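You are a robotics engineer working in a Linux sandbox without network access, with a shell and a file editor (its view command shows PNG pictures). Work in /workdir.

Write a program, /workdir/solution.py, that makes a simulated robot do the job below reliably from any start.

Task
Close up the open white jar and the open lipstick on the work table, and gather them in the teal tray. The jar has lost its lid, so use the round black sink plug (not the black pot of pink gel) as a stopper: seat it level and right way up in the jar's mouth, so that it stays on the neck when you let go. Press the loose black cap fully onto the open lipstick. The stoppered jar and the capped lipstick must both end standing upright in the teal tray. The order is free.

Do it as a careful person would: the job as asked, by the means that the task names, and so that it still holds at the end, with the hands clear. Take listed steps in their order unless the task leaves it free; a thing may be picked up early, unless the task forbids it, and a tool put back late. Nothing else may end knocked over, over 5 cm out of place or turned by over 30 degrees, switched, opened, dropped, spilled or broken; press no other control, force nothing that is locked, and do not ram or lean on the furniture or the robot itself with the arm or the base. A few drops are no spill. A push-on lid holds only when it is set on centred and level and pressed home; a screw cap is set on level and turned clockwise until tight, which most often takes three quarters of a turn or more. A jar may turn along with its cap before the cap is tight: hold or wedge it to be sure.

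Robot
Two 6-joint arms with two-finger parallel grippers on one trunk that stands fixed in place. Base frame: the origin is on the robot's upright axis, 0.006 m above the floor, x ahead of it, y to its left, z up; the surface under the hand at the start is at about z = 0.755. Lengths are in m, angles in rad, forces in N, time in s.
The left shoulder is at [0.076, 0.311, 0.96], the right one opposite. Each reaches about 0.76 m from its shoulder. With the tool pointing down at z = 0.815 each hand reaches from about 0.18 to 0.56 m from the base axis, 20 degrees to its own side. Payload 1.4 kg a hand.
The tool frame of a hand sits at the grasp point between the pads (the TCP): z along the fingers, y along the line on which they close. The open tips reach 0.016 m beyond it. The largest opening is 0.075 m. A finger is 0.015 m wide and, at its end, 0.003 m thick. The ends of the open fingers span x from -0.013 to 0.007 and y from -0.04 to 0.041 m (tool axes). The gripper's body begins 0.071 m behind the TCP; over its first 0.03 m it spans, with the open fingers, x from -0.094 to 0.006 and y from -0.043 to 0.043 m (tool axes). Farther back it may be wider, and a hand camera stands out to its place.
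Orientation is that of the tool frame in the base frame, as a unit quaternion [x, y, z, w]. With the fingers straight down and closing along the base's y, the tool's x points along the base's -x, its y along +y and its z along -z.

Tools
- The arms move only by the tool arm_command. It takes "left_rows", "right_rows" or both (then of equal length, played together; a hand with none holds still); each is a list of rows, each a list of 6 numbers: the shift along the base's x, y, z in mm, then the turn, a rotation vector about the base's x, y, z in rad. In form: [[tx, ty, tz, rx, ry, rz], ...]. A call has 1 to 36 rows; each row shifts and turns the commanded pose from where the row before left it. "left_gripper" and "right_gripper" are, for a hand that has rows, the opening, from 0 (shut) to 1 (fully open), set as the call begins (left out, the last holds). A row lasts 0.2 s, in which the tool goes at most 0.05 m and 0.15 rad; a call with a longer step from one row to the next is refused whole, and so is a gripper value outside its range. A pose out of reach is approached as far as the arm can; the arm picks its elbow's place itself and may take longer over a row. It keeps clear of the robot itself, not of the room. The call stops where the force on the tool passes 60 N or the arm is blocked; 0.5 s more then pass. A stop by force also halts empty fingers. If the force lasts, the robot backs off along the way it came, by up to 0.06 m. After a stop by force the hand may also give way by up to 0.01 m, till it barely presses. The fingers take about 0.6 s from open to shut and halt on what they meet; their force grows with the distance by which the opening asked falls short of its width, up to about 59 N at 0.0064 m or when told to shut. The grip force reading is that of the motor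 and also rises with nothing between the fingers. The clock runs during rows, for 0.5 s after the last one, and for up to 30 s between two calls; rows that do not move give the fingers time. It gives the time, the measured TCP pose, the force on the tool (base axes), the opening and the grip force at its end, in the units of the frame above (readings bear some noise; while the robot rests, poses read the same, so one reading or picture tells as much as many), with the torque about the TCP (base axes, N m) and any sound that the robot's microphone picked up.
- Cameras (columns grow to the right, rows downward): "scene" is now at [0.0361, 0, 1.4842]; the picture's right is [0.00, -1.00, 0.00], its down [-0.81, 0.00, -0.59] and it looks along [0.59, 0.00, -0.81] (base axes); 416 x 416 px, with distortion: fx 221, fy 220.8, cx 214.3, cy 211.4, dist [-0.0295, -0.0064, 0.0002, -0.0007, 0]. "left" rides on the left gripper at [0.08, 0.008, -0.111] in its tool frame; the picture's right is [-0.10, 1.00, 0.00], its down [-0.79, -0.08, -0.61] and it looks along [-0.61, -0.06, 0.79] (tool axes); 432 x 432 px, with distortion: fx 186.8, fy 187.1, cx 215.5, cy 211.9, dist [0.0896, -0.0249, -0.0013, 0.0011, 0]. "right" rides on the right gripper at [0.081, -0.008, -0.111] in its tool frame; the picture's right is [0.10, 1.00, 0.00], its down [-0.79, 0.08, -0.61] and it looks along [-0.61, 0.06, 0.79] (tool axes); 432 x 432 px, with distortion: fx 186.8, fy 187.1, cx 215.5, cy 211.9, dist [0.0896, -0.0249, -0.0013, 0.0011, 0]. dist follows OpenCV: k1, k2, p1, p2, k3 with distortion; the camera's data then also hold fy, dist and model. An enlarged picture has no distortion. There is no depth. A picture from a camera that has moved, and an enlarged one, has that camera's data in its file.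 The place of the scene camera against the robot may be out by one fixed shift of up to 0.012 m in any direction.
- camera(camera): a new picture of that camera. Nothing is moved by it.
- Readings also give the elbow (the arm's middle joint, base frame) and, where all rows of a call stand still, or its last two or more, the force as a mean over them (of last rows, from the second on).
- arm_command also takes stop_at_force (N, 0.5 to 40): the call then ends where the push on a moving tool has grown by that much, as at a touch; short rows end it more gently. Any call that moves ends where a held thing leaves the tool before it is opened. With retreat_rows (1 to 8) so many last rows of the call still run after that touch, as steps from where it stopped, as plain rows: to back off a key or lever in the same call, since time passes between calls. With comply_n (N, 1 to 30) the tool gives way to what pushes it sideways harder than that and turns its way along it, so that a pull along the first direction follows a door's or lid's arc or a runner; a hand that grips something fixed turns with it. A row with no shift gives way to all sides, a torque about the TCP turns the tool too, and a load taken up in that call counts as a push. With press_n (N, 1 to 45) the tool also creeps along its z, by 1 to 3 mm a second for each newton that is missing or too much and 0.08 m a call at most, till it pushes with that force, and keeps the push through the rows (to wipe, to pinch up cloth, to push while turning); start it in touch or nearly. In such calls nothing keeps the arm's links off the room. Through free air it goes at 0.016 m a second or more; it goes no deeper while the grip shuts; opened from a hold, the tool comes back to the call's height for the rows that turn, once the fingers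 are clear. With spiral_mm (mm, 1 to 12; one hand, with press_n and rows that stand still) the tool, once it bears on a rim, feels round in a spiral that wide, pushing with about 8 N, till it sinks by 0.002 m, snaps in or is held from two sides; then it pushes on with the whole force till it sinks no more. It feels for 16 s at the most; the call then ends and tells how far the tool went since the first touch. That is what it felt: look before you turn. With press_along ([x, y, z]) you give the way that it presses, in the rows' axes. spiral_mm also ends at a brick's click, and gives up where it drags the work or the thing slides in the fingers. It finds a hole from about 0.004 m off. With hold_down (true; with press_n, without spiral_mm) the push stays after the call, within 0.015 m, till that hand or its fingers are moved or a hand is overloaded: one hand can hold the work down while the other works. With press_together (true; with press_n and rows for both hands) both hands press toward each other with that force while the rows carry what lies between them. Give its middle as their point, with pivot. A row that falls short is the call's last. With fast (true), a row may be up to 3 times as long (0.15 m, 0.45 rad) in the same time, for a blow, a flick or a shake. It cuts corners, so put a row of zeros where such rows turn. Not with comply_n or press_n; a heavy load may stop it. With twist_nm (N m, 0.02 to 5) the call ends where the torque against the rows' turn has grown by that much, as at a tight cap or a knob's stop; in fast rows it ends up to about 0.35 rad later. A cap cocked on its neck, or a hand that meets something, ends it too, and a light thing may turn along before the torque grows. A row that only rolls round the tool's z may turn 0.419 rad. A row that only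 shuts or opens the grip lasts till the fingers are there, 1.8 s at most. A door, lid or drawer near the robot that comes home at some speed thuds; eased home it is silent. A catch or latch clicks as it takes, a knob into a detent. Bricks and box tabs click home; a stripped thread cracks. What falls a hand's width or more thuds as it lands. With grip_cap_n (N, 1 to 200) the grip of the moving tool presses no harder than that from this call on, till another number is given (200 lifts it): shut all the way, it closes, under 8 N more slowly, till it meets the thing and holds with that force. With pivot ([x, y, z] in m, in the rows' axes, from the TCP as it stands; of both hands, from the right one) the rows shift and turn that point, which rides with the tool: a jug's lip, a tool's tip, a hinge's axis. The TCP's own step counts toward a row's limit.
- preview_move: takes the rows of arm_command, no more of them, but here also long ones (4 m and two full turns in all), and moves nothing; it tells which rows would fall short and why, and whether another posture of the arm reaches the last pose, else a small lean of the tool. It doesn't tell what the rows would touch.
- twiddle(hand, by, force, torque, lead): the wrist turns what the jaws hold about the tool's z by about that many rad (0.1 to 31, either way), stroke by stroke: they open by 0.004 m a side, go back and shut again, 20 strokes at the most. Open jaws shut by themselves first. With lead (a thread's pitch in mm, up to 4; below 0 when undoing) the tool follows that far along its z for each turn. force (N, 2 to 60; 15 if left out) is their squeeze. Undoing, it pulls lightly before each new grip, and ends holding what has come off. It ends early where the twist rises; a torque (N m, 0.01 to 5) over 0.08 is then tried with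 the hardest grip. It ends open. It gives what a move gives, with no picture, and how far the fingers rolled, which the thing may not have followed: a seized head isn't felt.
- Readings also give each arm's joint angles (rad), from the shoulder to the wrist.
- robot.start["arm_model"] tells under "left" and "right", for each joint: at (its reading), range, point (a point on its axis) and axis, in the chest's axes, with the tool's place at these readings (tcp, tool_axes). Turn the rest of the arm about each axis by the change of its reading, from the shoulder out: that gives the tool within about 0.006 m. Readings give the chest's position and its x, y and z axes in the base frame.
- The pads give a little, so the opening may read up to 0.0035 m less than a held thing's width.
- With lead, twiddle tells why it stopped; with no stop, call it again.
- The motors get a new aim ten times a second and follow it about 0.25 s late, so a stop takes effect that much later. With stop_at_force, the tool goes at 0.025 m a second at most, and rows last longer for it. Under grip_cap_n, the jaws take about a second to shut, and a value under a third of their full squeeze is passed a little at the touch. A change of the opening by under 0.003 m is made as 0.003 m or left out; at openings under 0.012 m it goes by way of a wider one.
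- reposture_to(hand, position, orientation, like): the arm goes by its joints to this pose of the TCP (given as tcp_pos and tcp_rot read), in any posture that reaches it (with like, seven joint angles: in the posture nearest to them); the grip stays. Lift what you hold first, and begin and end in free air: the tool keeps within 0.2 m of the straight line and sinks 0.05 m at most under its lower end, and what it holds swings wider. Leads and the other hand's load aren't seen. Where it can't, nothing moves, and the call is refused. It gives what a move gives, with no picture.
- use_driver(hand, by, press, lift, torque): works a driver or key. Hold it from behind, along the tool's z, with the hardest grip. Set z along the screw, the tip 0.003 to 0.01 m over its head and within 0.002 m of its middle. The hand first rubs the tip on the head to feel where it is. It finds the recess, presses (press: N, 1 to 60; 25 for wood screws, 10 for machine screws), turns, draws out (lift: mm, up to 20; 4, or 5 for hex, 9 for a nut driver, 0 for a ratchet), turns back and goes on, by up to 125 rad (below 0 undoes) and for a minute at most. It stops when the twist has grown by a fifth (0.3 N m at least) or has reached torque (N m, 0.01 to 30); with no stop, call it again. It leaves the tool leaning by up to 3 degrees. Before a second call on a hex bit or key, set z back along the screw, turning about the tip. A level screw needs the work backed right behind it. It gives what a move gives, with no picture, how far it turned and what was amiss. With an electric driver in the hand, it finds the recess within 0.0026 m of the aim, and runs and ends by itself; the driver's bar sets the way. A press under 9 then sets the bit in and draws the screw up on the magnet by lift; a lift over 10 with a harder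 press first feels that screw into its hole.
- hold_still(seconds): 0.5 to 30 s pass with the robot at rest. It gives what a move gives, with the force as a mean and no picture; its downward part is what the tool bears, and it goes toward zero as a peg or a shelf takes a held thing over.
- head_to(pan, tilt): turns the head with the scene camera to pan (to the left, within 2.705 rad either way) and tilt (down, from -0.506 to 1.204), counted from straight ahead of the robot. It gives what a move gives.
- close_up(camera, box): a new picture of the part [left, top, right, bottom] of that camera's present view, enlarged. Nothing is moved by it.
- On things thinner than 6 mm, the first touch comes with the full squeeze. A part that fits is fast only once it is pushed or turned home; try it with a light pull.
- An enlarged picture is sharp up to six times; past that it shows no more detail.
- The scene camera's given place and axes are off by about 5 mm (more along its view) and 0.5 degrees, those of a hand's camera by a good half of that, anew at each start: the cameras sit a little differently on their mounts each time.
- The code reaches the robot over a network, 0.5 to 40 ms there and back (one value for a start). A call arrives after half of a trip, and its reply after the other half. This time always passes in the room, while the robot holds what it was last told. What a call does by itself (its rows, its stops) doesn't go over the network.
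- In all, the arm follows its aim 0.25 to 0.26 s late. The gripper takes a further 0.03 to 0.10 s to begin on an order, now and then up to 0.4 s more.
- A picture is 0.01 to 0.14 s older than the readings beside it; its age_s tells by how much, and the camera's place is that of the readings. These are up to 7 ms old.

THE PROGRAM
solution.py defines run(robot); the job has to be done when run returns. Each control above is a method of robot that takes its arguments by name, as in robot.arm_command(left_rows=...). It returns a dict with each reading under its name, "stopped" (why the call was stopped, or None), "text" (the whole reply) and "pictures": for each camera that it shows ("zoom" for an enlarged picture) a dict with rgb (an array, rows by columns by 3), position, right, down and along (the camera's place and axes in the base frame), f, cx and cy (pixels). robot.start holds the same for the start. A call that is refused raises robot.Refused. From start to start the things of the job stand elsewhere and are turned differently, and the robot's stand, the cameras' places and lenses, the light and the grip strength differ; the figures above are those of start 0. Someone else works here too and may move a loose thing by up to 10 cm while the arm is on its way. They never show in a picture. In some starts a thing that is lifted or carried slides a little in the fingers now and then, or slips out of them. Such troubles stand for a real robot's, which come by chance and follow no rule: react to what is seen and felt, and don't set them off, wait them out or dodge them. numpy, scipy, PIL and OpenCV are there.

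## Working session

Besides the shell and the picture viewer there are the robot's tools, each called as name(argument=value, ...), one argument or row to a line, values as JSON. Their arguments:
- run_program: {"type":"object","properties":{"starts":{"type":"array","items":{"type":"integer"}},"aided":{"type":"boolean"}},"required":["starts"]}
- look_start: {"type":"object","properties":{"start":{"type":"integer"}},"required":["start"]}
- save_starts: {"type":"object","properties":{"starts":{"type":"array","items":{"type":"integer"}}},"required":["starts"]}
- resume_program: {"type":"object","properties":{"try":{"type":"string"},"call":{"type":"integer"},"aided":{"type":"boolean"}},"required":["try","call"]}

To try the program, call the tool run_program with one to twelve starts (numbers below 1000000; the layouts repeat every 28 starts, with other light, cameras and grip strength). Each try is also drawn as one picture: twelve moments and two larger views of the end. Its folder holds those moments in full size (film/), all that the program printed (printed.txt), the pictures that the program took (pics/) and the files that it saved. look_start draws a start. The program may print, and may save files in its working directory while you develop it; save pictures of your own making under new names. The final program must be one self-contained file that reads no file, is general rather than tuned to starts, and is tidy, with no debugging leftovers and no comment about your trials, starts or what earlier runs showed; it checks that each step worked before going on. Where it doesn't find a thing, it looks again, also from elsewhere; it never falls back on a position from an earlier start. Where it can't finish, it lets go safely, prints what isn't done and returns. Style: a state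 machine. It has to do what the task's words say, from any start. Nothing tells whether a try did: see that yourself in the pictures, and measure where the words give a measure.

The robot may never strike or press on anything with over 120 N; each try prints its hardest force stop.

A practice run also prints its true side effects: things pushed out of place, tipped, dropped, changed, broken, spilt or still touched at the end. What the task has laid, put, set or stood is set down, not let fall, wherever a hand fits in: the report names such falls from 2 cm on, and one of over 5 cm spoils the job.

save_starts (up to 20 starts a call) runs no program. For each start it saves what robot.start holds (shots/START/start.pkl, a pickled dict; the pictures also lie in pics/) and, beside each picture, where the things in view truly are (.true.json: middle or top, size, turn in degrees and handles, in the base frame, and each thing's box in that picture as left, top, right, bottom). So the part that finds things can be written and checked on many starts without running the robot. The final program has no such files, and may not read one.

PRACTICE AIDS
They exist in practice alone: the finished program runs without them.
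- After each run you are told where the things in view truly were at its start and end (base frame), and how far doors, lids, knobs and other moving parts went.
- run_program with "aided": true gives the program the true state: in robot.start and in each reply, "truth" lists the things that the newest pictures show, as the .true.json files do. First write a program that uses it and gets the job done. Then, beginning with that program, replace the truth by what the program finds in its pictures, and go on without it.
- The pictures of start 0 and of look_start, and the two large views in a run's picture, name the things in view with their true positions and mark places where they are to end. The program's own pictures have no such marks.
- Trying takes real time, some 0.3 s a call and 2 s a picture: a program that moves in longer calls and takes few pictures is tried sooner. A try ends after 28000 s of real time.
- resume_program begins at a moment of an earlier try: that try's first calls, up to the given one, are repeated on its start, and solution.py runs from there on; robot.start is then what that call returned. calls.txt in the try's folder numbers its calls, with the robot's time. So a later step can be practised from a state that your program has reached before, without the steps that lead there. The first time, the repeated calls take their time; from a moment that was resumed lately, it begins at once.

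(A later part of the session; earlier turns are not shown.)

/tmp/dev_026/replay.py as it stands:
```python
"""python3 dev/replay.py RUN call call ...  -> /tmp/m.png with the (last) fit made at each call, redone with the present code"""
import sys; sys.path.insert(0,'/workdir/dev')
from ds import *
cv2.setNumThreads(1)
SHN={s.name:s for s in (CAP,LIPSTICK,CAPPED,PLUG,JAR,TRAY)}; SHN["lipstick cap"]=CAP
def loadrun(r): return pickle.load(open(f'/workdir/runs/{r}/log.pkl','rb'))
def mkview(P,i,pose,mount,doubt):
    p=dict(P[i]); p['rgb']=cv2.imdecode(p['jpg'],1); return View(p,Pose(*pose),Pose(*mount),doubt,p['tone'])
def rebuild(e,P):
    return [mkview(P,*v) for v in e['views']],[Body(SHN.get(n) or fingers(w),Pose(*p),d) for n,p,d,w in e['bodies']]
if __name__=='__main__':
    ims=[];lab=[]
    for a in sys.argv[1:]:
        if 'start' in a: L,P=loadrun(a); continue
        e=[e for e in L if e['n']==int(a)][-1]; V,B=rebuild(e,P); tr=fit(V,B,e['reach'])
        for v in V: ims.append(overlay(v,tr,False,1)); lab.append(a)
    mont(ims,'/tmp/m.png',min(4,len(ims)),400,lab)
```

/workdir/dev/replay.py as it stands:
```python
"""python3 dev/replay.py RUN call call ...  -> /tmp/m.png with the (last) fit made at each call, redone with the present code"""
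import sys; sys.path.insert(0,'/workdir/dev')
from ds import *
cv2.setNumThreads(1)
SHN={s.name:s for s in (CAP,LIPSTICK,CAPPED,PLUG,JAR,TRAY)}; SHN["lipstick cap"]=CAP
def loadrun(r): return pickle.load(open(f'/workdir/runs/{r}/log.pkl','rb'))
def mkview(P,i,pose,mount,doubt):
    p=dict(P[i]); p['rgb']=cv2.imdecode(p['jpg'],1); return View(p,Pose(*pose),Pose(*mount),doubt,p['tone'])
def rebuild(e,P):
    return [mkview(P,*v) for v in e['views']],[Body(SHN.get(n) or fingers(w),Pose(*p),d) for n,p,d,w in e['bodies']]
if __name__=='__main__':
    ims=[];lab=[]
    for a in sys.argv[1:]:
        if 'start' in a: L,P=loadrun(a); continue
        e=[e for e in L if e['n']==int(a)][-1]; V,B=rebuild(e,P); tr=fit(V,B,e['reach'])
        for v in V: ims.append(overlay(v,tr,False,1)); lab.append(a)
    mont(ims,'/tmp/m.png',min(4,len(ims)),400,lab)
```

```bash
cd /workdir && cat dev/p6_*.py
```

```text
# ------------------------------------------------------------------------------------ planning

class Errand:
    """One thing to be taken and put onto another: by which arm, gripped how, and in which of some places."""

    def __init__(self, table, shunned, shape, onto, places):
        self.table, self.shunned, self.shape, self.onto = table, shunned, shape, onto
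        self.opening = shape.grip_width + 26 * MM
        carriers = [arm for arm in table.arms if arm.held]
        start, base = carriers[0].load if carriers else table.pose_of(shape), table.pose_of(onto)
        arms, grasps = carriers or table.arms, [arm.pose for arm in carriers] or self.grasps(start)
        posts = {arm: list(self.posts(table.other(arm), base)) for arm in arms if onto is LIPSTICK}
        choices = []
        for grasp, arm in itertools.product(grasps, arms):
            hold = start.inverse() @ grasp
            first = 0 if carriers else self.cost(arm, grasp, start, [shape])
            if carriers or first < np.inf and self.in_reach(arm, grasp):
                for place in places:
                    end = base @ place @ hold
                    watching, post = self.best_post(arm, end, posts[arm]) if posts else (0, None)
                    cost = first + watching + self.cost(arm, end, base @ place, [shape, onto])
                    if cost < np.inf:
                        choices.append((cost, arm, hold, place, post))
        for _, self.arm, self.hold, self.place, self.post in sorted(choices, key=lambda choice: choice[0]):
            if self.in_reach(self.arm, base @ self.place @ self.hold):
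                return
        raise Setback(f"no arm can take the {shape.name} to the {onto.name if onto else 'table'}")

    @staticmethod
    def in_reach(arm, pose):
        return arm.reaches(pose.at_height(CRUISE), pose)

    def grasps(self, thing):
        pinch = thing.apply(UP * self.shape.grip_height)
        spacing = 180 * DEG if thing.lying else self.shape.period or 15 * DEG
        leans = np.arange(8, 51, 7) if self.onto else np.arange(-56, 57, 4)
        for heading, lean in itertools.product(thing.yaw + np.arange(0, 359 * DEG, spacing), leans * DEG):
            rotation = attitude(heading, lean)
            yield Pose(pinch - rotation @ Arm.PAD, rotation)

    def cost(self, arm, pose, thing, ignore):
        """How awkward, crowded and blind it is to hold a thing with the tool at this pose."""
        distance = norm((pose.p - arm.pivots[0])[:2])
        easy = attitude(arm.heading_to(pose.p), np.interp(distance, [0.46, 0.64], [22, 46]) * DEG)
        twist = wrap(heading_of(pose.R) - heading_of(easy))
        room = self.table.clearance(pose, self.opening, ignore)
        if room < (-4 * MM if self.onto else 6 * MM):
            return np.inf
        strain = twist ** 2 + 4 * (pose.R[2, 0] - easy[2, 0]) ** 2 + 8 * max(0.0, distance - 0.42)
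        view = self.table.openness(pose.apply(arm.mount.p), thing.p, ignore) / (self.shape.radius + 8 * MM)
        return strain + 3 * max(0.0, 1 - room / (22 * MM)) ** 2 + 3 * max(0.0, 1 - view) + self.wariness(pose)

    def wariness(self, pose):
        """Poses like those at which something went wrong are less attractive."""
        steps = [pose.step_to(other) for other in self.shunned]
        return sum(0.7 * np.exp(-(norm(step[:3]) / 0.15) ** 2 - (norm(step[3:]) / 0.4) ** 2) for step in steps)

    def posts(self, helper, lipstick):
        """(cost, pose) of places from which the free hand's camera has a clear view of the lipstick."""
        headings = -helper.sign * np.arange(-5, 120, 15) * DEG
        for heading, distance, height in itertools.product(headings, (0.16, 0.22, 0.28, 0.34), (0.15, 0.21, 0.27)):
            post = Pose(lipstick.p + turn(UP * heading) @ [-distance, 0, height], attitude(heading, 35 * DEG))
            eye = post.apply(helper.mount.p)
            view = self.table.openness(eye, lipstick.apply(UP * 15 * MM), [LIPSTICK, CAP])
            if view > 12 * MM and post.p[0] > 0.25 and helper.reaches(post):
                yield 3 * norm(eye - lipstick.p) + max(0.0, 1 - view / (30 * MM)) + self.wariness(post), post

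    @staticmethod
    def best_post(arm, pose, posts):
        """The helper should look across the holding hand's line of sight, and from its own side."""
        options = [(np.inf, None)]
        for cost, post in posts:
            across = arm.sign * wrap(heading_of(post.R) - heading_of(pose.R))
            if 50 * DEG < across < 135 * DEG:
                options.append((cost + 2 * np.cos(across) ** 2, post))
        return min(options, key=lambda option: option[0])


# ------------------------------------------------------------------------------------- the job

class Job:
    """The state machine. Each state is a method that returns the next state, or raises Setback.

    prepare > survey > choose > approach > take > lift > carry > set_down > let_go > survey ... choose > report
    The cap goes from carry through thread_cap and press_cap, and on to the tray with the lipstick.
    A thing that has fallen over goes from lift to put_aside. A setback leads to recover.
    """

    GOALS = [(CAP, LIPSTICK), (CAPPED, TRAY), (JAR, TRAY), (PLUG, JAR)]
    PATIENCE = 24           # errands and setbacks together

    def __init__(self, robot):
        self.robot = robot
        self.arms = [Arm(robot, "left"), Arm(robot, "right")]
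        self.table = Table(robot, self.arms)
        self.errand = None
        self.origin = None      # where the held thing was picked up
        self.spots = []         # where it has been tried to put it aside
        self.shunned = []       # poses of the hands at setbacks
        self.effort = 0

    def run(self):
        state = self.prepare
        while state:
            try:
                state = state()
            except (Setback, self.robot.Refused, np.linalg.LinAlgError, cv2.error) as setback:
                print(f"{state.__name__}: {setback}")
                self.effort += 1
                state = self.recover if self.effort < self.PATIENCE + 8 else self.report

    @property
    def arm(self):
        return self.errand.arm

    @property
    def place(self):
        """Where the thing of the errand is to end."""
        return self.table.pose_of(self.errand.onto) @ self.errand.place

    @property
    def target(self):
        """The tool's pose that puts the held thing in its place."""
        return self.place @ self.arm.held.pose.inverse()

    @property
    def capped(self):
        return any("snap" in arm.heard for arm in self.arms)

    @property
    def open_goals(self):
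        return [goal for goal in self.GOALS if not (self.capped if CAP in goal else self.table.is_on(*goal))]

    # ---- states

    def prepare(self):
        self.table.clear_view()
        self.table.aim_head()
        return self.survey

    def survey(self):
        table, self.errand = self.table, None
        shapes = [TRAY, JAR, PLUG] + ([CAPPED] if self.capped else [LIPSTICK, CAP])
        table.forget_all_but(shapes)
        table.take_stock(shapes)
        if not (table.clutter or table.missing):
            table.map_clutter()
        return self.choose

    def choose(self):
        if not self.open_goals or self.effort >= self.PATIENCE:
            return self.report
        self.effort += 1
        hindrances = []
        for goal in self.open_goals:
            try:
                self.errand = self.plan(*goal)
                return self.approach
            except Setback as hindrance:
                hindrances.append(hindrance)
        self.effort += 4
        raise hindrances[0]

    def approach(self):
        arm, table, shape = self.arm, self.table, self.errand.shape
        grasp = table.pose_of(shape) @ self.errand.hold
        arm.grip(self.errand.opening)
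        arm.move(grasp.at_height(max(CRUISE, grasp.p[2] + 55 * MM)))
        if not arm.calibrated:
            table.calibrate(arm)
        arm.move(grasp.raised(55 * MM))
        table.sight(arm, shape, 35 * MM, tilt=4)
        arm.move(grasp.raised(32 * MM), within=4 * MM)
        table.sight(arm, shape, 10 * MM, tilt=1)
        arm.move(grasp.raised(3 * MM), 12 * MM, within=4 * MM)
        for _ in range(4):
            table.sight(arm, shape, 8 * MM)
            if norm(grasp.p - arm.pose.p) < 2 * MM:
                break
            arm.move(grasp, within=1.5 * MM)
        if norm(grasp.p - arm.pose.p) > 4 * MM:
            raise Setback(f"cannot get the fingers around the {shape.name}")
        return self.take

    def take(self):
        arm, shape = self.arm, self.errand.shape
        arm.grip(0, 6)
        arm.grip(0, 55 if shape is CAP else 30)
        if abs(arm.width - shape.grip_width) > 6 * MM:
            raise Setback(f"the fingers missed the {shape.name}")
        self.origin, self.spots = self.table.things.pop(shape).pose, []
        arm.held = Body(shape, arm.pose.inverse() @ self.origin)
        return self.lift

    def lift(self):
        arm = self.arm
        arm.ease_up(2 * MM)
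        arm.move(arm.pose.raised(15 * MM), 15 * MM)
        self.table.sight_load(arm)
        return self.carry if self.errand.onto else self.put_aside

    def carry(self):
        arm, table, onto = self.arm, self.table, self.errand.onto
        top = table.things[onto].points[:, 2].max() + 22 * MM
        self.ferry(self.place.at_height(top))
        table.sight_load(arm)
        table.sight(arm, onto, 20 * MM, tilt=2)
        arm.move(self.target.raised(top - self.place.p[2]), 15 * MM, within=4 * MM)
        return self.thread_cap if onto is LIPSTICK else self.set_down

    def thread_cap(self):
        """Lower the cap over the bullet and the sleeve, watched by both hands' cameras."""
        arm, table = self.arm, self.table
        lipstick = table.things[LIPSTICK]
        helper = table.other(arm)
        helper.grip(Arm.OPENING)
        helper.move(self.errand.post, 40 * MM)
        for _ in range(6):
            if not arm.hemmed_in(-UP * 85 * MM):
                break
            helper.shift(np.array([0, 20 * MM * helper.sign, 0]))
        table.sight(helper, LIPSTICK, 50 * MM, tilt=4)
        table.sight_load(arm)
        if arm.held.pose.inverse().apply(Arm.PAD)[2] > CAP.height - 4 * MM:
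            raise Setback("the cap has slid too far in the fingers")
        for _ in range(3):
            table.sight_pair(arm, helper, True)
            if arm.load.tilt < 1.2 * DEG:
                break
            arm.move(self.place.at_height(arm.load.p[2]) @ arm.held.pose.inverse())

        def mouth():
            table.sight_pair(arm, helper, arm.load.p[2] > lipstick.points[:, 2].max() + 4 * MM)
            return lipstick.pose.apply(UP * SLEEVE_TOP)

        try:
            self.lower(mouth, 0.55 * MM, through=True)
        except Setback:
            # The cap's ends look alike. If it stops on the bullet's very tip, it is upside down.
            if norm(arm.load.p - lipstick.pose.apply(UP * LIPSTICK.height)) < 3.5 * MM:
                flip = Pose(UP * CAP.height, turn([np.pi, 0, 0]))
                arm.held.pose, self.origin = arm.held.pose @ flip, self.origin @ flip
            raise
        finally:
            lipstick.pose = lipstick.pose.levelled()
        return self.press_cap

    def press_cap(self):
        arm, table = self.arm, self.table
        table.clear_view()
        self.lower(lambda: self.place.p, 4 * MM)
        height, force = arm.pose.p[2], 0
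        while not self.capped and force < 48:
            arm.push(3)
            force += 3
        note('force', force)
        arm.push(3)
        while force >= 0 and arm.pose.p[2] < height + 2 * MM:
            arm.push(-3)
            force -= 3
        if not self.capped:
            raise Setback("the cap does not snap home")
        arm.held = Body(CAPPED, arm.held.pose @ Pose(-UP * SHOULDER))
        self.origin = arm.load.levelled()
        table.prove(arm)
        table.forget_all_but([TRAY, JAR, PLUG])
        table.take_stock([JAR, PLUG], effort=1)
        self.errand = self.plan(CAPPED, TRAY)
        return self.lift

    def set_down(self):
        arm, table, shape, onto = self.arm, self.table, self.errand.shape, self.errand.onto

        def seat():
            table.sight(arm, onto, 8 * MM)
            return self.place.p

        for _ in range(3):
            self.lower(seat, 0.8 * MM if onto is JAR else 4 * MM)
            table.sight_load(arm)
            miss = self.place.p - arm.load.p
            note('rest', miss * 1000, arm.load.tilt / DEG)
            if abs(miss[2]) < 5 * MM and norm(miss[:2]) < (2.2 if onto is JAR else 10) * MM and arm.load.tilt < 5 * DEG:
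                table.enter(shape, Body(shape, arm.load.levelled().at_height(self.place.p[2])))
                table.prove(arm)
                return self.let_go
            arm.ease_up(3 * MM)
            arm.move(self.target.raised(15 * MM), 12 * MM, within=5 * MM)
        raise Setback(f"cannot seat the {shape.name} on the {onto.name}")

    def put_aside(self):
        """Set the held thing on a free part of the table, near where it came from."""
        arm, table, errand, shape = self.arm, self.table, self.errand, self.arm.held.shape
        arm.ease_up(3 * MM)
        arm.move(arm.pose.at_height(max(CRUISE, arm.pose.p[2])), 20 * MM, within=10 * MM)
        place = self.origin if errand.onto else errand.place
        self.ferry(place.at_height(LEVEL + 90 * MM))
        table.take_stock(list(table.things), effort=1)
        middle = place.apply(shape.middle)
        self.spots.append(table.free_spot(middle, shape, self.spots))
        place = place.shifted(self.spots[-1] - middle)
        errand.onto, errand.place = None, place.raised(LEVEL - place.apply(shape.points)[:, 2].min())
        with contextlib.suppress(Setback):
            table.sight_load(arm)
        self.ferry(self.place.raised(50 * MM))
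        self.lower(lambda: self.place.p, 15 * MM)
        table.enter(shape, Body(shape, self.place))
        return self.let_go

    def let_go(self):
        arm = self.arm
        arm.held = None
        arm.grip(arm.width + 5 * MM)
        arm.grip(self.errand.opening)
        arm.move(arm.pose.raised(50 * MM), 12 * MM)
        return self.survey

    def recover(self):
        self.shunned += [arm.pose for arm in self.arms if not arm.parked]
        if not self.errand:
            return self.prepare if self.table.tone is None else self.survey
        if self.arm.held and len(self.spots) < 3 and self.effort < self.PATIENCE + 5:
            return self.put_aside
        self.table.things.pop(self.errand.shape, None)
        return self.let_go

    def report(self):
        for shape, onto in self.open_goals:
            print(f"not done: the {shape.name} is not {'upright in' if onto is TRAY else 'seated on'} the {onto.name}")
        if not self.open_goals:
            print("done")

    # ---- helpers

    def plan(self, shape, onto):
        """The next errand toward a goal: the goal itself, or what has to come before it."""
        table = self.table
        if not any(arm.held for arm in self.arms):
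            for thing in (onto, shape):
                if table.pose_of(thing).tilt > 20 * DEG:
                    return self.plan_aside(thing)
            if shape is JAR and PLUG not in table.missing and table.pose_of(PLUG).p[2] > LEVEL + JAR.height - 5 * MM:
                return self.plan_aside(PLUG)
        if shape is PLUG and not table.is_on(JAR, TRAY):
            raise Setback("the jar has to go into the tray while its neck is free")
        spot = self.spot_in_tray(shape) if onto is TRAY else UP * PERCHES[shape][1][0]
        places = shape.resting(0, COMPASS[::6] if shape is CAP else COMPASS)
        return Errand(table, self.shunned, shape, onto, [place.shifted(spot) for place in places])

    def plan_aside(self, shape):
        """Stand a thing on the table. If no hand can turn it that far, first lay it with its top toward the robot."""
        spot = self.table.free_spot(self.table.things[shape].middle, shape, [])
        try:
            return Errand(self.table, self.shunned, shape, None, [place.shifted(spot) for place in shape.resting(0, COMPASS)])
        except Setback:
            places = shape.resting(shape.rests[1], np.arange(140, 221, 10) * DEG)
            return Errand(self.table, self.shunned, shape, None, [place.shifted(spot) for place in places])

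    def spot_in_tray(self, shape):
        """The two things go to opposite ends of the tray; the first leaves the other the end that is nearer to it."""
        tray = self.table.pose_of(TRAY)
        other = self.table.things.get(CAPPED if shape is JAR else JAR)
        along = tray.inverse().apply(other.middle)[0] if other else 1
        return np.r_[np.copysign(26 * MM if shape is JAR else 42 * MM, -along), 0, TRAY_FLOOR]

    def ferry(self, place):
        """Take the held thing over to a pose, as low as the things on the way allow."""
        arm, table = self.arm, self.table
        start, end = arm.pose, place @ arm.held.pose.inverse()
        way = [start.stepped(start.step_to(end) * share) for share in np.linspace(0.1, 1, 20)]
        for height in end.p[2] + np.arange(0, 130, 10) * MM:
            if min(table.clearance(pose.at_height(height), arm.width, [], arm.held) for pose in way) > 14 * MM:
                break
        arm.move(start.at_height(max(height, start.p[2])), 20 * MM, within=6 * MM)
        arm.move(end.at_height(height), 20 * MM)

    def lower(self, seat, tolerance, through=False):
        """Lower the load in small steps onto, or `through`, the point that seat() measures anew each time.

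        The shoulder sinks in jerks, so the last millimetres are aimed along its arc. The load has landed when
        it lags behind its command. A sideways move in touch would only drag the seat along, so a load that
        lands off centre is lifted clear again."""
        arm, arc, brink, glide = self.arm, self.arm.arc, MM + 0.75 * tolerance, 4.5 * MM
        lag, expected, close = 0.0, np.inf, False
        for attempt in range(140):
            miss = seat() - arm.load.p
            gap = -miss[2]
            off = norm((miss + arc * np.clip(gap, 0, glide))[:2]) / tolerance / (1 + attempt / 200)
            if through and gap < -2.5 * MM:
                return
            lag = max(0.0, lag + gap - expected) if close == (gap < brink) else 0.0
            close = gap < brink
            landed = lag > 5 * MM + max(gap, 0) + (4 * MM if through and off < 1 else 0)
            note('lower', miss * 1000, 'off', off, 'lag', lag * 1000, 'tilt', arm.load.tilt / DEG, self.place.tilt / DEG)
            if lag > 2 * arm.PLAY or gap < -25 * MM or abs(arm.load.tilt - self.errand.place.tilt) > 8 * DEG:
                break
            if close and off < 2 and landed and not through:
                arm.nudge(arc * lag)
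                return
            if close and (off > 2 or landed):
                note('hop')
                arm.ease_up(3 * MM + 0.3 * lag - min(gap, 0))
                down = -np.inf
            elif close or off < 1 and gap < glide:
                down = 2 * MM
                arm.nudge(-arc * down)
            else:
                down = gap - 2 * MM - MM * off ** 2 if off > 1 else gap
                down = np.clip(down, 0, np.clip(0.35 * gap, 2 * MM, 7 * tolerance))
                (arm.shift if gap > 10 * MM else arm.nudge)(miss + UP * (gap - down) + (arc - UP) * min(gap - down, glide))
            expected = gap - down
        raise Setback(f"the {arm.held.shape.name} does not go down into its place")


def run(robot):
    Job(robot).run()
```

```bash
cd /workdir && cat dev/dbg.py; cat dev/det.py; cat dev/common.py; cat n.sh; cat dev/sum.py
```

```text
# ---- development only
import pickle, time, traceback
np.set_printoptions(precision=1, suppress=True, linewidth=200)
_S = dict(truth={}, n=0, t=0, log=[])
_NAMES = {'lipstick': 'lip', 'lipstick cap': 'cap', 'plug': 'plug', 'nail remover jar': 'jar', 'sorting tray': 'tray'}
_OUT = []
def note(*a):
    _OUT.append('%3d ' % _S['n'] + ' '.join('%.2f' % x if isinstance(x, float) else str(x) for x in a))
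_print = print
def print(*a): note('PRINT', *a); _print('[%d]' % _S['n'], *a)
class _Spy:
    def __init__(s, r): s.r = r; s.start = r.start; s.Refused = r.Refused
    def __getattr__(s, name):
        def call(**kw):
            r = getattr(s.r, name)(**kw); _S['n'] += 1; _S['t'] = r.get('time_s', _S['t']); ch = []
            for t in r.get('truth', []):
                n = _NAMES.get(t['name'])
                if n:
                    v = (*np.round(np.array(t['centre'])*1000).astype(int).tolist(), int(t['yaw']), t['tilt'])
                    if _S['truth'].get(n) != v: ch.append('%s %d %d %d y%d t%d' % (n, *v))
                    _S['truth'][n] = v
            if ch: note('   true', ' | '.join(ch))
            if r.get('heard') or r.get('stopped'): note('   HEARD', r.get('heard'), 'STOP', r.get('stopped'), r.get('left_gripper_width'), r.get('right_gripper_width'))
            return r
        return call
_fit = fit
def fit(views, bodies, reach=2.5*MM):
    pack = lambda p: (p.p.copy(), p.R.copy())
    e = dict(n=_S['n'], reach=reach, views=[(v.id, pack(v.pose), pack(v.mount), v.doubt) for v in views], truth=dict(_S['truth']),
             bodies=[(b.shape.name, pack(b.pose), b.doubt, abs(b.shape.points[0, 1])*2) for b in bodies])
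    r = _fit(views, bodies, reach); e['out'] = [(pack(b.pose), b.match, b.support) for b in bodies]; _S['log'].append(e)
    _S['last'] = ' '.join('%s m%.2f s%.2f' % (b.shape.name[:6], b.match, b.support) for b in bodies if b.doubt is not None)
    return r
_best = best_fit
def best_fit(view, scene, body, guesses, reach):
    _best(view, scene, body, guesses, reach); _S['last'] = '%s m%.2f s%.2f' % (body.shape.name[:6], body.match, body.support)
def _wrap(cls, name, after):
    f = getattr(cls, name)
    def g(self, *a, **k):
        pre = [(x.error.copy(), x.held and x.held.pose) for x in a if isinstance(x, Arm)]
        try: r = f(self, *a, **k)
        except Setback: note(name, 'FAILED', _S.get('last')); raise
        after(self, r, pre, *a); return r
    g.__name__ = name; setattr(cls, name, g)
_U = np.repeat([1000, 1/DEG], 3)
def _z(s, r, pre, *a): r.id = _S['n']; _S.setdefault('pics', {})[r.id] = dict(jpg=cv2.imencode('.png', r.rgb.astype(np.uint8))[1], f=r.f, cx=r.centre[0], cy=r.centre[1], tone=s.tone, cam=a[0])
_wrap(Table, 'zoom', _z)
_wrap(Table, 'sight', lambda s, r, pre, arm, *a: note('sight', arm.side, _S['last'], 'err', arm.error*_U, 'd', (arm.error-pre[0][0])*_U))
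_wrap(Table, 'sight_load', lambda s, r, pre, arm: note('load', _S['last'], 'w', arm.width*1000, 'd', pre[0][1].step_to(arm.held.pose)*_U, 'tilt', arm.load.tilt/DEG))
_wrap(Table, 'sight_pair', lambda s, r, pre, arm, *a: note('pair', _S['last'], 'd', pre[0][1].step_to(arm.held.pose)*_U))
_wrap(Table, 'calibrate', lambda s, r, pre, arm: note('calib', _S['last'], arm.mount.p*1000))
_wrap(Table, 'confirm', lambda s, r, pre, *a: note('confirm', _S['last'], r and (r.pose.p*1000, round(r.pose.yaw/DEG), round(r.pose.tilt/DEG))))
def _e(s, r, pre, table, *a):
    o = [(round(np.arctan2(-p.R[0, 1], p.R[1, 1])/DEG), round(-np.arcsin(p.R[2, 0])/DEG), round(table.clearance(p, s.opening, [s.shape, s.onto][:i+1])*1000)) for i, p in enumerate((s.arm.pose if s.arm.held else table.things[s.shape].pose @ s.hold, table.pose_of(s.onto) @ s.place @ s.hold))]
    note('ERRAND', s.shape.name, 'to', s.onto.name if s.onto else 'table%d' % round(s.place.tilt/DEG), s.arm.side, o)
    if s.post: note('post', s.post.p*1000, round(heading_of(s.post.R)/DEG))
_wrap(Errand, '__init__', _e)
for _n in ('survey', 'approach', 'take', 'carry', 'thread_cap', 'press_cap', 'set_down', 'lift', 'put_aside', 'let_go', 'recover'):
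    _wrap(Job, _n, lambda s, r, pre, _n=_n: note('==', _n, 'over', _S['t']))
_DROP = {}
#DROP
_ferry = Job.ferry
def _f(s, place):
    a = s.arm; d = _DROP.pop(a.held.shape.name, None)
    if d:
        note('SABOTAGE', d)
        if d[0]: _ferry(s, place)
        a.step(np.r_[0, 0, d[1]*MM, 0, 0, 0]); a.step(np.r_[0, 0, 0, np.radians(d[2:])])
        s.robot.arm_command(**{a.side+'_rows': [[0]*6]*2, a.side+'_gripper': 1.0})
        s.robot.arm_command(**{a.side+'_rows': [[0, 0, 30, 0, 0, 0]]*3})
        a.grip(0)
    _ferry(s, place)
Job.ferry = _f
def run(robot):
    try: Job(_Spy(robot)).run()
    except Exception: print(traceback.format_exc()[-300:])
    _print('cpu %.0f' % time.process_time(), _S['truth'])
    open('notes.txt', 'w').write('\n'.join(_OUT)+'\n'); pickle.dump((_S['log'], _S.get('pics')), open('log.pkl', 'wb'))
"""first-survey views of logged runs: best score of each shape/tilt at and away from the true place"""
import sys; sys.path.insert(0,'/workdir/dev')
from replay import *
KEY={LIPSTICK:'lip',CAP:'cap',PLUG:'plug',JAR:'jar',CAPPED:None}
ims=[];lab=[];W=[]
for d in sum([sorted(glob.glob('/workdir/runs/%s_start*'%a)) for a in sys.argv[2:]],[]):
    L,P=loadrun(d.split('/')[-1]); V={}; tr=[e for e in L if len(e['truth'])==5][0]['truth']
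    for e in L:
        if e['n']<=13 and e['views'][0][0] in(6,7,8): V[e['views'][0][0]]=e['views'][0]
    V=[mkview(P,*v) for v in V.values()]; T=Table(None,[]); o=d.split('start')[-1].rjust(2); t0=time.time()
    W.append(np.hstack([V[1].rgb[...,::-1],np.dstack([V[1].colour('wood')>.5]*3)*255]).astype(np.uint8))
    for shape,k in KEY.items():
        o+=' | '+shape.name[:4]
        for tilt in shape.rests:
            F=[(T.measure(v,b.within(10,0,0,10),.005),v) for v in V for b in sweep(v,shape,tilt,T.LEVEL)[:3]]
            at=lambda b:k and norm(b.middle[:2]*1000-tr[k][:2])<35
            b,v=max([f for f in F if not at(f[0])],key=lambda f:f[0].score)
            o+=' %2.0f/%2.0f'%(100*max([0]+[b.score for b,v in F if at(b)]),100*b.score)
            if b.score>.8*T.SURE[shape]: ims.append((b.score/T.SURE[shape],overlay(v,fit([v],[b]),True,3),'%s %s %d %.2f'%(o[:2],shape.name[:6],tilt/DEG,b.score)))
    print(o,'%.0fs'%(time.time()-t0),flush=True)
ims.sort(key=lambda x:-x[0]); ims=ims[:24]
mont([i[1] for i in ims],'/tmp/m%s.png'%sys.argv[1],8,180,[i[2] for i in ims])
cv2.imwrite('/tmp/w%s.png'%sys.argv[1],np.vstack([np.hstack([cv2.resize(w,(500,250),interpolation=cv2.INTER_AREA) for w in W[i:i+3]]) for i in(0,3,6)]))
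import numpy as np, cv2, pickle, time
from scipy.spatial.transform import Rotation as Rot
np.set_printoptions(precision=4, suppress=True, linewidth=200)
DOWN = np.diag([-1., 1., -1.])
def project(p, X):
    X = np.atleast_2d(X) - p['position']
    x = X @ p['right'] / (X @ p['along']); y = X @ p['down'] / (X @ p['along'])
    if p.get('dist') is not None:
        k1, k2, p1, p2, k3 = p['dist']; r2 = x*x+y*y
        g = 1+k1*r2+k2*r2*r2+k3*r2**3
        x, y = x*g+2*p1*x*y+p2*(r2+2*x*x), y*g+p1*(r2+2*y*y)+2*p2*x*y
    return np.c_[p['f']*x+p['cx'], p.get('fy', p['f'])*y+p['cy']]
class B:
    def __init__(s, robot):
        s.r = robot; s.last = robot.start; s.log = []
        s.cmd = {h: s.pose(h) for h in ('left', 'right')}
    def pose(s, h):
        return np.array(s.last[h+'_tcp_pos']), Rot.from_quat(s.last[h+'_tcp_rot']).as_matrix()
    def go(s, goals, step=0.04, **kw):
        n = 1; d = {}
        for h, (p, R) in goals.items():
            p0, R0 = s.cmd[h]
            dp = np.array(p)-p0; dr = Rot.from_matrix(R@R0.T).as_rotvec()
            n = max(n, int(np.ceil(np.linalg.norm(dp)/step)), int(np.ceil(np.linalg.norm(dr)/0.13)))
            d[h] = dp, dr
        rows = {h+'_rows': [list(map(float, np.r_[dp*1000/n, dr/n]))]*n for h, (dp, dr) in d.items()}
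        s.last = s.r.arm_command(**rows, **kw)
        for h, (p, R) in goals.items():
            s.cmd[h] = np.array(p, float), R
            q, Q = s.pose(h)
            print('go', h, np.array(p), 'err mm', (q-p)*1000, 'deg', np.degrees(Rot.from_matrix(Q@R.T).as_rotvec()), s.last['stopped'], s.last[h+'_contact_force'], s.last[h+'_gripper_width'])
        return s.last
    def zoom(s, cam, pic, X, half, tag):
        u, v = project(pic, X)[0]
        H, W = pic['rgb'].shape[:2]
        u = min(max(u, half), W-half); v = min(max(v, half), H-half)
        r = s.r.close_up(camera=cam, box=[int(u-half), int(v-half), int(u+half), int(v+half)])
        s.log.append((tag, r))
        return r
def Rz(a): return Rot.from_euler('z', a, degrees=True).as_matrix()
def Ry(a): return Rot.from_euler('y', a, degrees=True).as_matrix()
def Rx(a): return Rot.from_euler('x', a, degrees=True).as_matrix()
IDX = [0, 1, 3, 4, 5, 6]
class Kin:
    def __init__(s, start, h):
        m = start['arm_model'][h]
        s.at = np.array(m['at'])[IDX]; s.range = np.array(m['range'])[IDX]
        c = np.array([0, 0, 0.96])
        s.point = np.array(m['point'])[IDX]+c
        a = np.array(m['axis'])[IDX]; s.axis = a/np.linalg.norm(a, axis=1)[:, None]
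        s.tcp = np.array(m['tcp'])+c
        s.R0 = Rot.from_matrix(np.array(m['tool_axes']).T).as_matrix()
    def fk(s, q, jac=False):
        R = np.eye(3); t = np.zeros(3); A = []; P = []
        for j in range(6):
            A.append(R@s.axis[j]); P.append(R@s.point[j]+t)
            Q = cv2.Rodrigues(s.axis[j]*(q[j]-s.at[j]))[0]
            t = t+R@(s.point[j]-Q@s.point[j]); R = R@Q
        p = R@s.tcp+t
        if jac:
            A = np.array(A)
            return p, R@s.R0, np.vstack([np.cross(A, p-np.array(P)).T, A.T])
        return p, R@s.R0
    def ik(s, p, R, q):
        q = np.array(q, float)
        for i in range(60):
            p1, R1, J = s.fk(q, True)
            e = np.r_[p-p1, Rot.from_matrix(R@R1.T).as_rotvec()]
            if np.abs(e).max() < 1e-7: break
            dq = np.linalg.solve(J.T@J+1e-6*np.eye(6), J.T@e)
            q += dq*min(1, 0.3/np.abs(dq).max())
        return q, np.abs(e).max()
def joints(r, h): return np.array(r[h+'_joint angles'])[IDX]
def strip(r): return {k: v for k, v in r.items() if k not in ('text',)}
#!/bin/sh
# n.sh RUN from to [grep pattern]
awk -v a=$2 -v b=$3 '$1>=a && $1<=b' /workdir/runs/$1/notes.txt | grep -E "${4:-.}" | sed 's/  */ /g; s/\[ /[/g; s/array//' | cut -c1-150
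"""sum.py PREFIX: one line per run: slides, hops, calls for threading, snap force, weakest sights"""
import sys,glob,re,numpy as np
for d in sorted(glob.glob('/workdir/runs/%s_start*'%sys.argv[1]),key=lambda d:int(d.split('start')[-1])):
    T=open(d+'/notes.txt').read().split('\n'); o=[]; hop=0; prev=None; lo=[]; tl=0
    for l in T:
        w=l.split()
        if len(w)<2: continue
        if w[1]=='load':
            v=np.array(re.search(r' d \[(.*?)\]',l).group(1).split(),float)
            if np.linalg.norm(v[:3])>3 or np.linalg.norm(v[3:])>5: o.append('%s:%s d%.0f/%.0f°'%(w[0],w[2],np.linalg.norm(v[:3]),np.linalg.norm(v[3:])))
        if w[1] in('load','sight','pair','confirm'):
            for m in re.finditer(r'(\w+) m([\d.]+) s([\d.]+)',l): lo.append((float(m[2])*float(m[3]),'%s:%s %s %s/%s'%(w[0],w[1][:4],m[1],m[2],m[3])))
        if w[1]=='helper': lo.append((float(w[2])*.8,'%s:helper %s'%(w[0],w[2])))
        if w[1]=='hop': hop+=1
        if w[1]=='force': o.append('hops%d F%s'%(hop,w[2])); hop=0
        if 'thread_cap over' in l: o.append('thr@'+w[0])
        if w[1]=='ERRAND': o.append(w[-7][0].upper()+'(%s,%s)'%(w[-4].strip('),'),w[-1].strip(')]')))
        if w[1]=='true': tl=max([tl]+[int(x) for x in re.findall(r' t(\d+)',l)])
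    print(d.split('start')[-1],' '.join(o),'hops%d tilt%d |'%(hop,tl),'; '.join(x[1] for x in sorted(lo)[:2]))
```

```bash
cd /workdir && sed -i 's/T\.LEVEL/LEVEL/' dev/det.py && export OMP_NUM_THREADS=1 && (timeout 550 python3 dev/det.py a 021 > /tmp/a.txt 2>&1 & timeout 550 python3 dev/det.py b 026 > /tmp/b.txt 2>&1; wait); cat /tmp/a.txt /tmp/b.txt; grep -n "^_DROP" solution.py
```

```text
10 | open 69/ 7 26/10 | cap 84/30 53/45 | plug 95/41 77/41 | jar 70/ 6 14/21 | capp  0/11  0/18 6s
11 | open 75/ 1 43/13 | cap 81/23 45/47 | plug 86/54 35/37 | jar 53/ 5 21/15 | capp  0/ 5  0/17 6s
13 | open 66/ 4 42/14 | cap 82/24 49/34 | plug 87/37 42/36 | jar 52/ 5  6/17 | capp  0/12  0/19 6s
14 | open 64/ 8 20/ 7 | cap 71/31 50/42 | plug 87/53 41/37 | jar 56/ 6  0/17 | capp  0/ 8  0/16 6s
15 | open 70/ 5 18/13 | cap 83/31 34/36 | plug 94/37 78/35 | jar 54/ 6  0/22 | capp  0/ 8  0/15 6s
16 | open 67/17 25/12 | cap 80/27 43/27 | plug 92/38 76/28 | jar 59/ 5 23/19 | capp  0/ 9  0/18 6s
17 | open 61/ 8 15/13 | cap 78/25 48/42 | plug 89/31 43/50 | jar 47/ 5  0/19 | capp  0/ 5  0/17 6s
18 | open 66/ 3 41/14 | cap 78/25 49/36 | plug 91/33 42/44 | jar 65/ 6  0/19 | capp  0/ 9  0/17 6s
19 | open 62/ 4 31/12 | cap 79/29 34/43 | plug 89/33 78/28 | jar 54/ 6  0/17 | capp  0/ 8  0/15 6s
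 9 | open 65/ 6 34/14 | cap 81/29 54/33 | plug 86/37 39/37 | jar 50/ 5  0/18 | capp  0/ 9  0/16 6s
 0 | open 70/ 3 23/ 9 | cap 79/32 32/43 | plug 92/36 43/31 | jar 59/ 5 24/19 | capp  0/ 6  0/18 6s
20 | open 68/ 2 23/ 9 | cap 83/31 46/43 | plug 90/38 45/51 | jar 65/ 5 20/14 | capp  0/10  0/17 6s
21 | open 76/ 8 19/10 | cap 78/23 40/42 | plug 91/35 56/37 | jar 49/ 5  0/22 | capp  0/ 6  0/16 6s
22 | open 68/15 29/ 8 | cap 79/25 38/47 | plug 88/36 44/41 | jar 56/ 5  1/18 | capp  0/ 9  0/17 6s
23 | open 64/ 8 26/15 | cap 75/33 56/42 | plug 94/37 46/46 | jar 59/ 7 17/23 | capp  0/17  0/35 6s
24 | open 67/ 3 24/ 9 | cap 86/28 31/54 | plug 94/39 74/48 | jar 63/ 5 24/22 | capp  0/12  0/15 6s
25 | open 72/ 6 24/15 | cap 82/28 55/43 | plug 88/29 39/36 | jar 57/ 6  0/23 | capp  0/ 6  0/18 6s
26 | open 66/11 20/11 | cap 80/27 43/45 | plug 93/34 76/47 | jar 59/ 6 20/19 | capp  0/ 9  0/17 6s
 6 | open 66/ 6 16/ 9 | cap 81/28 33/45 | plug 87/54 43/37 | jar 63/ 4 12/17 | capp  0/ 7  0/20 6s
 7 | open 61/11 22/13 | cap 57/26 47/36 | plug 90/43 45/46 | jar 56/ 5 27/25 | capp  0/13  0/33 6s
1471:_DROP = {}
1472:_DROP = {'capped lipstick': (0, 15, 25, 0, 0)}
```

run_program(
  starts=[19],
  aided=true,
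)

```text
start 19: the program ran to its end; ended at 318 s after 411 calls; force stops 0; side effects: tray lipstick tipped; picture: runs/028_start19/film.png
truly, at the start (base frame, m): lipstick middle [0.449, 0.192, 0.784], turned -68.0 degrees; nail remover jar middle [0.482, -0.065, 0.791], turned 4.0 degrees; teal sorting tray top [0.335, 0.06, 0.754], turned -95.0 degrees; plug middle [0.314, -0.181, 0.764], turned -164.0 degrees; lipstick cap middle [0.394, 0.195, 0.773], turned 96.0 degrees; sorting tray middle [0.335, 0.06, 0.761], turned -95.0 degrees; used tip bar middle [0.538, 0.16, 0.76], turned 102.0 degrees; bare tip bar middle [0.526, 0.275, 0.76], turned 96.0 degrees; used tip bar middle [0.583, 0.165, 0.76], turned 105.0 degrees; bare tip bar middle [0.571, 0.279, 0.76], turned 99.0 degrees; settled polish bottle middle [0.576, -0.097, 0.788], turned -84.0 degrees; settled polish bottle middle [0.57, -0.047, 0.788], turned -84.0 degrees; settled polish bottle middle [0.581, -0.147, 0.788], turned -84.0 degrees; painted tip bar middle [0.514, 0.389, 0.76], turned 90.0 degrees; filled resin mould middle [0.571, 0.043, 0.758], turned 104.0 degrees; painted tip bar middle [0.558, 0.394, 0.76], turned 93.0 degrees
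truly, at the end (base frame, m): lipstick middle [0.43, 0.254, 0.761], turned -93.0 degrees; nail remover jar middle [0.482, -0.065, 0.791], turned 4.0 degrees; teal sorting tray top [0.335, 0.06, 0.754], turned -95.0 degrees; plug middle [0.314, -0.181, 0.764], turned -164.0 degrees; lipstick cap middle [0.411, 0.255, 0.761], turned 87.0 degrees; painted tip bar middle [0.514, 0.389, 0.76], turned 90.0 degrees; painted tip bar middle [0.558, 0.394, 0.76], turned 93.0 degrees; bare tip bar middle [0.526, 0.275, 0.76], turned 96.0 degrees
truly, parts that move: remover tin lid turns from 0 (shut) to 105 (open) degrees: -0 at the start, -0 to -0 on the way, -0 at the end; electric nail file switch slides from 0 (shut) to 12 (open) mm: 0 at the start, 0 to 0 on the way, 0 at the end
[220] carry: the capped lipstick slipped out of the fingers
[235] approach: the capped lipstick is not where it was
[251] approach: the capped lipstick is not where it was
[267] approach: the capped lipstick is not where it was
[283] approach: the capped lipstick is not where it was
[299] approach: the capped lipstick is not where it was
[315] approach: the capped lipstick is not where it was
[331] approach: the capped lipstick is not where it was
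[347] approach: the capped lipstick is not where it was
[365] approach: the capped lipstick is not where it was
[381] approach: the capped lipstick is not where it was
[399] approach: the capped lipstick is not where it was
[411] not done: the capped lipstick is not upright in the tray
[411] not done: the jar is not upright in the tray
[411] not done: the plug is not seated on the jar
cpu 37 {'lip': (430, 254, 761, -93, 90), 'jar': (482, -65, 791, 4, 0), 'plug': (314, -181, 764, -164, 0), 'tray': (335, 60, 761, -95, 0), 'cap': (411, 255, 761, 87, 90)}
```

```bash
cd /workdir && ./n.sh 028_start19 210 256; sed -n 1,40p dev/replay.py; cat dev/raw.py
```

```text
210 true lip 457 191 784 y-68 t2
211 true lip 456 192 785 y-68 t2 | cap 455 192 804 y112 t2
212 true lip 455 192 785 y-68 t2 | cap 454 192 805 y112 t2
213 true lip 456 192 789 y-68 t2 | cap 455 192 808 y112 t2
214 true lip 455 192 802 y-68 t2 | cap 455 192 821 y112 t2
215 load capped m0.86 s1.00 w 19.00 d [-0.4 -0.8 0.6 1.5 -0.3 1.6] tilt 2.05
215 == lift over 125.00
215 SABOTAGE (0, 15, 25, 0, 0)
216 true lip 458 191 818 y-68 t2 | cap 457 191 837 y112 t2
217 true lip 461 205 830 y-67 t25 | cap 460 197 848 y113 t25
218 true lip 430 254 761 y-93 t90 | cap 411 255 761 y87 t90
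220 carry FAILED capped m0.86 s1.00
220 PRINT carry: the capped lipstick slipped out of the fingers
220 == recover over 132.10
223 == let_go over 136.20
225 confirm plug m0.93 s0.97 (([325.2, -168.4, 760. ]), 0, 0)
226 confirm jar m0.68 s0.99 (([492.8, -52.8, 760. ]), 0, 0)
227 confirm tray m0.96 s0.89 (([346.8, 72.9, 760. ]), 86, 0)
231 confirm capped m0.86 s0.96 (([476.5, 265.9, 769.8]), 177, 90)
231 == survey over 139.40
231 ERRAND capped lipstick to table0 left [(-3, 40, 18), (90, -50, 37)]
235 sight FAILED capped m0.18 s0.80
235 approach FAILED capped m0.18 s0.80
235 PRINT approach: the capped lipstick is not where it was
235 == recover over 147.40
238 == let_go over 151.60
241 confirm plug m0.93 s0.98 (([325.2, -168.4, 760. ]), 0, 0)
242 confirm jar m0.68 s0.98 (([492.8, -52.8, 760. ]), 0, 0)
243 confirm tray m0.96 s0.88 (([346.8, 72.9, 760. ]), 86, 0)
247 confirm capped m0.86 s0.97 (([476.5, 265.8, 769.8]), 177, 90)
247 == survey over 155.50
247 ERRAND capped lipstick to table0 left [(-3, 40, 18), (90, -50, 37)]
251 sight FAILED capped m0.17 s0.80
251 approach FAILED capped m0.17 s0.80
251 PRINT approach: the capped lipstick is not where it was
251 == recover over 163.50
254 == let_go over 167.60
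"""python3 dev/replay.py RUN call call ...  -> /tmp/m.png with the (last) fit made at each call, redone with the present code"""
import sys; sys.path.insert(0,'/workdir/dev')
from ds import *
cv2.setNumThreads(1)
SHN={s.name:s for s in (CAP,LIPSTICK,CAPPED,PLUG,JAR,TRAY)}; SHN["lipstick cap"]=CAP
def loadrun(r): return pickle.load(open(f'/workdir/runs/{r}/log.pkl','rb'))
def mkview(P,i,pose,mount,doubt):
    p=dict(P[i]); p['rgb']=cv2.imdecode(p['jpg'],1); return View(p,Pose(*pose),Pose(*mount),doubt,p['tone'])
def rebuild(e,P):
    return [mkview(P,*v) for v in e['views']],[Body(SHN.get(n) or fingers(w),Pose(*p),d) for n,p,d,w in e['bodies']]
if __name__=='__main__':
    ims=[];lab=[]
    for a in sys.argv[1:]:
        if 'start' in a: L,P=loadrun(a); continue
        e=[e for e in L if e['n']==int(a)][-1]; V,B=rebuild(e,P); tr=fit(V,B,e['reach'])
        for v in V: ims.append(overlay(v,tr,False,1)); lab.append(a)
    mont(ims,'/tmp/m.png',min(4,len(ims)),400,lab)
"""python3 dev/raw.py RUN call ... -> /tmp/m.png raw pictures"""
import sys; sys.path.insert(0,'/workdir/dev')
from replay import *
ims=[];lab=[]
for a in sys.argv[1:]:
    if 'start' in a: L,P=loadrun(a); continue
    ims.append(cv2.imdecode(P[int(a)]['jpg'],1)[...,::-1]); lab.append(a)
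mont(ims,'/tmp/m.png',min(4,len(ims)),400,lab)
```

```bash
cd /workdir && export OMP_NUM_THREADS=1 && python3 dev/replay.py 028_start19 231 235 365 399
```

```text
(no output)
```

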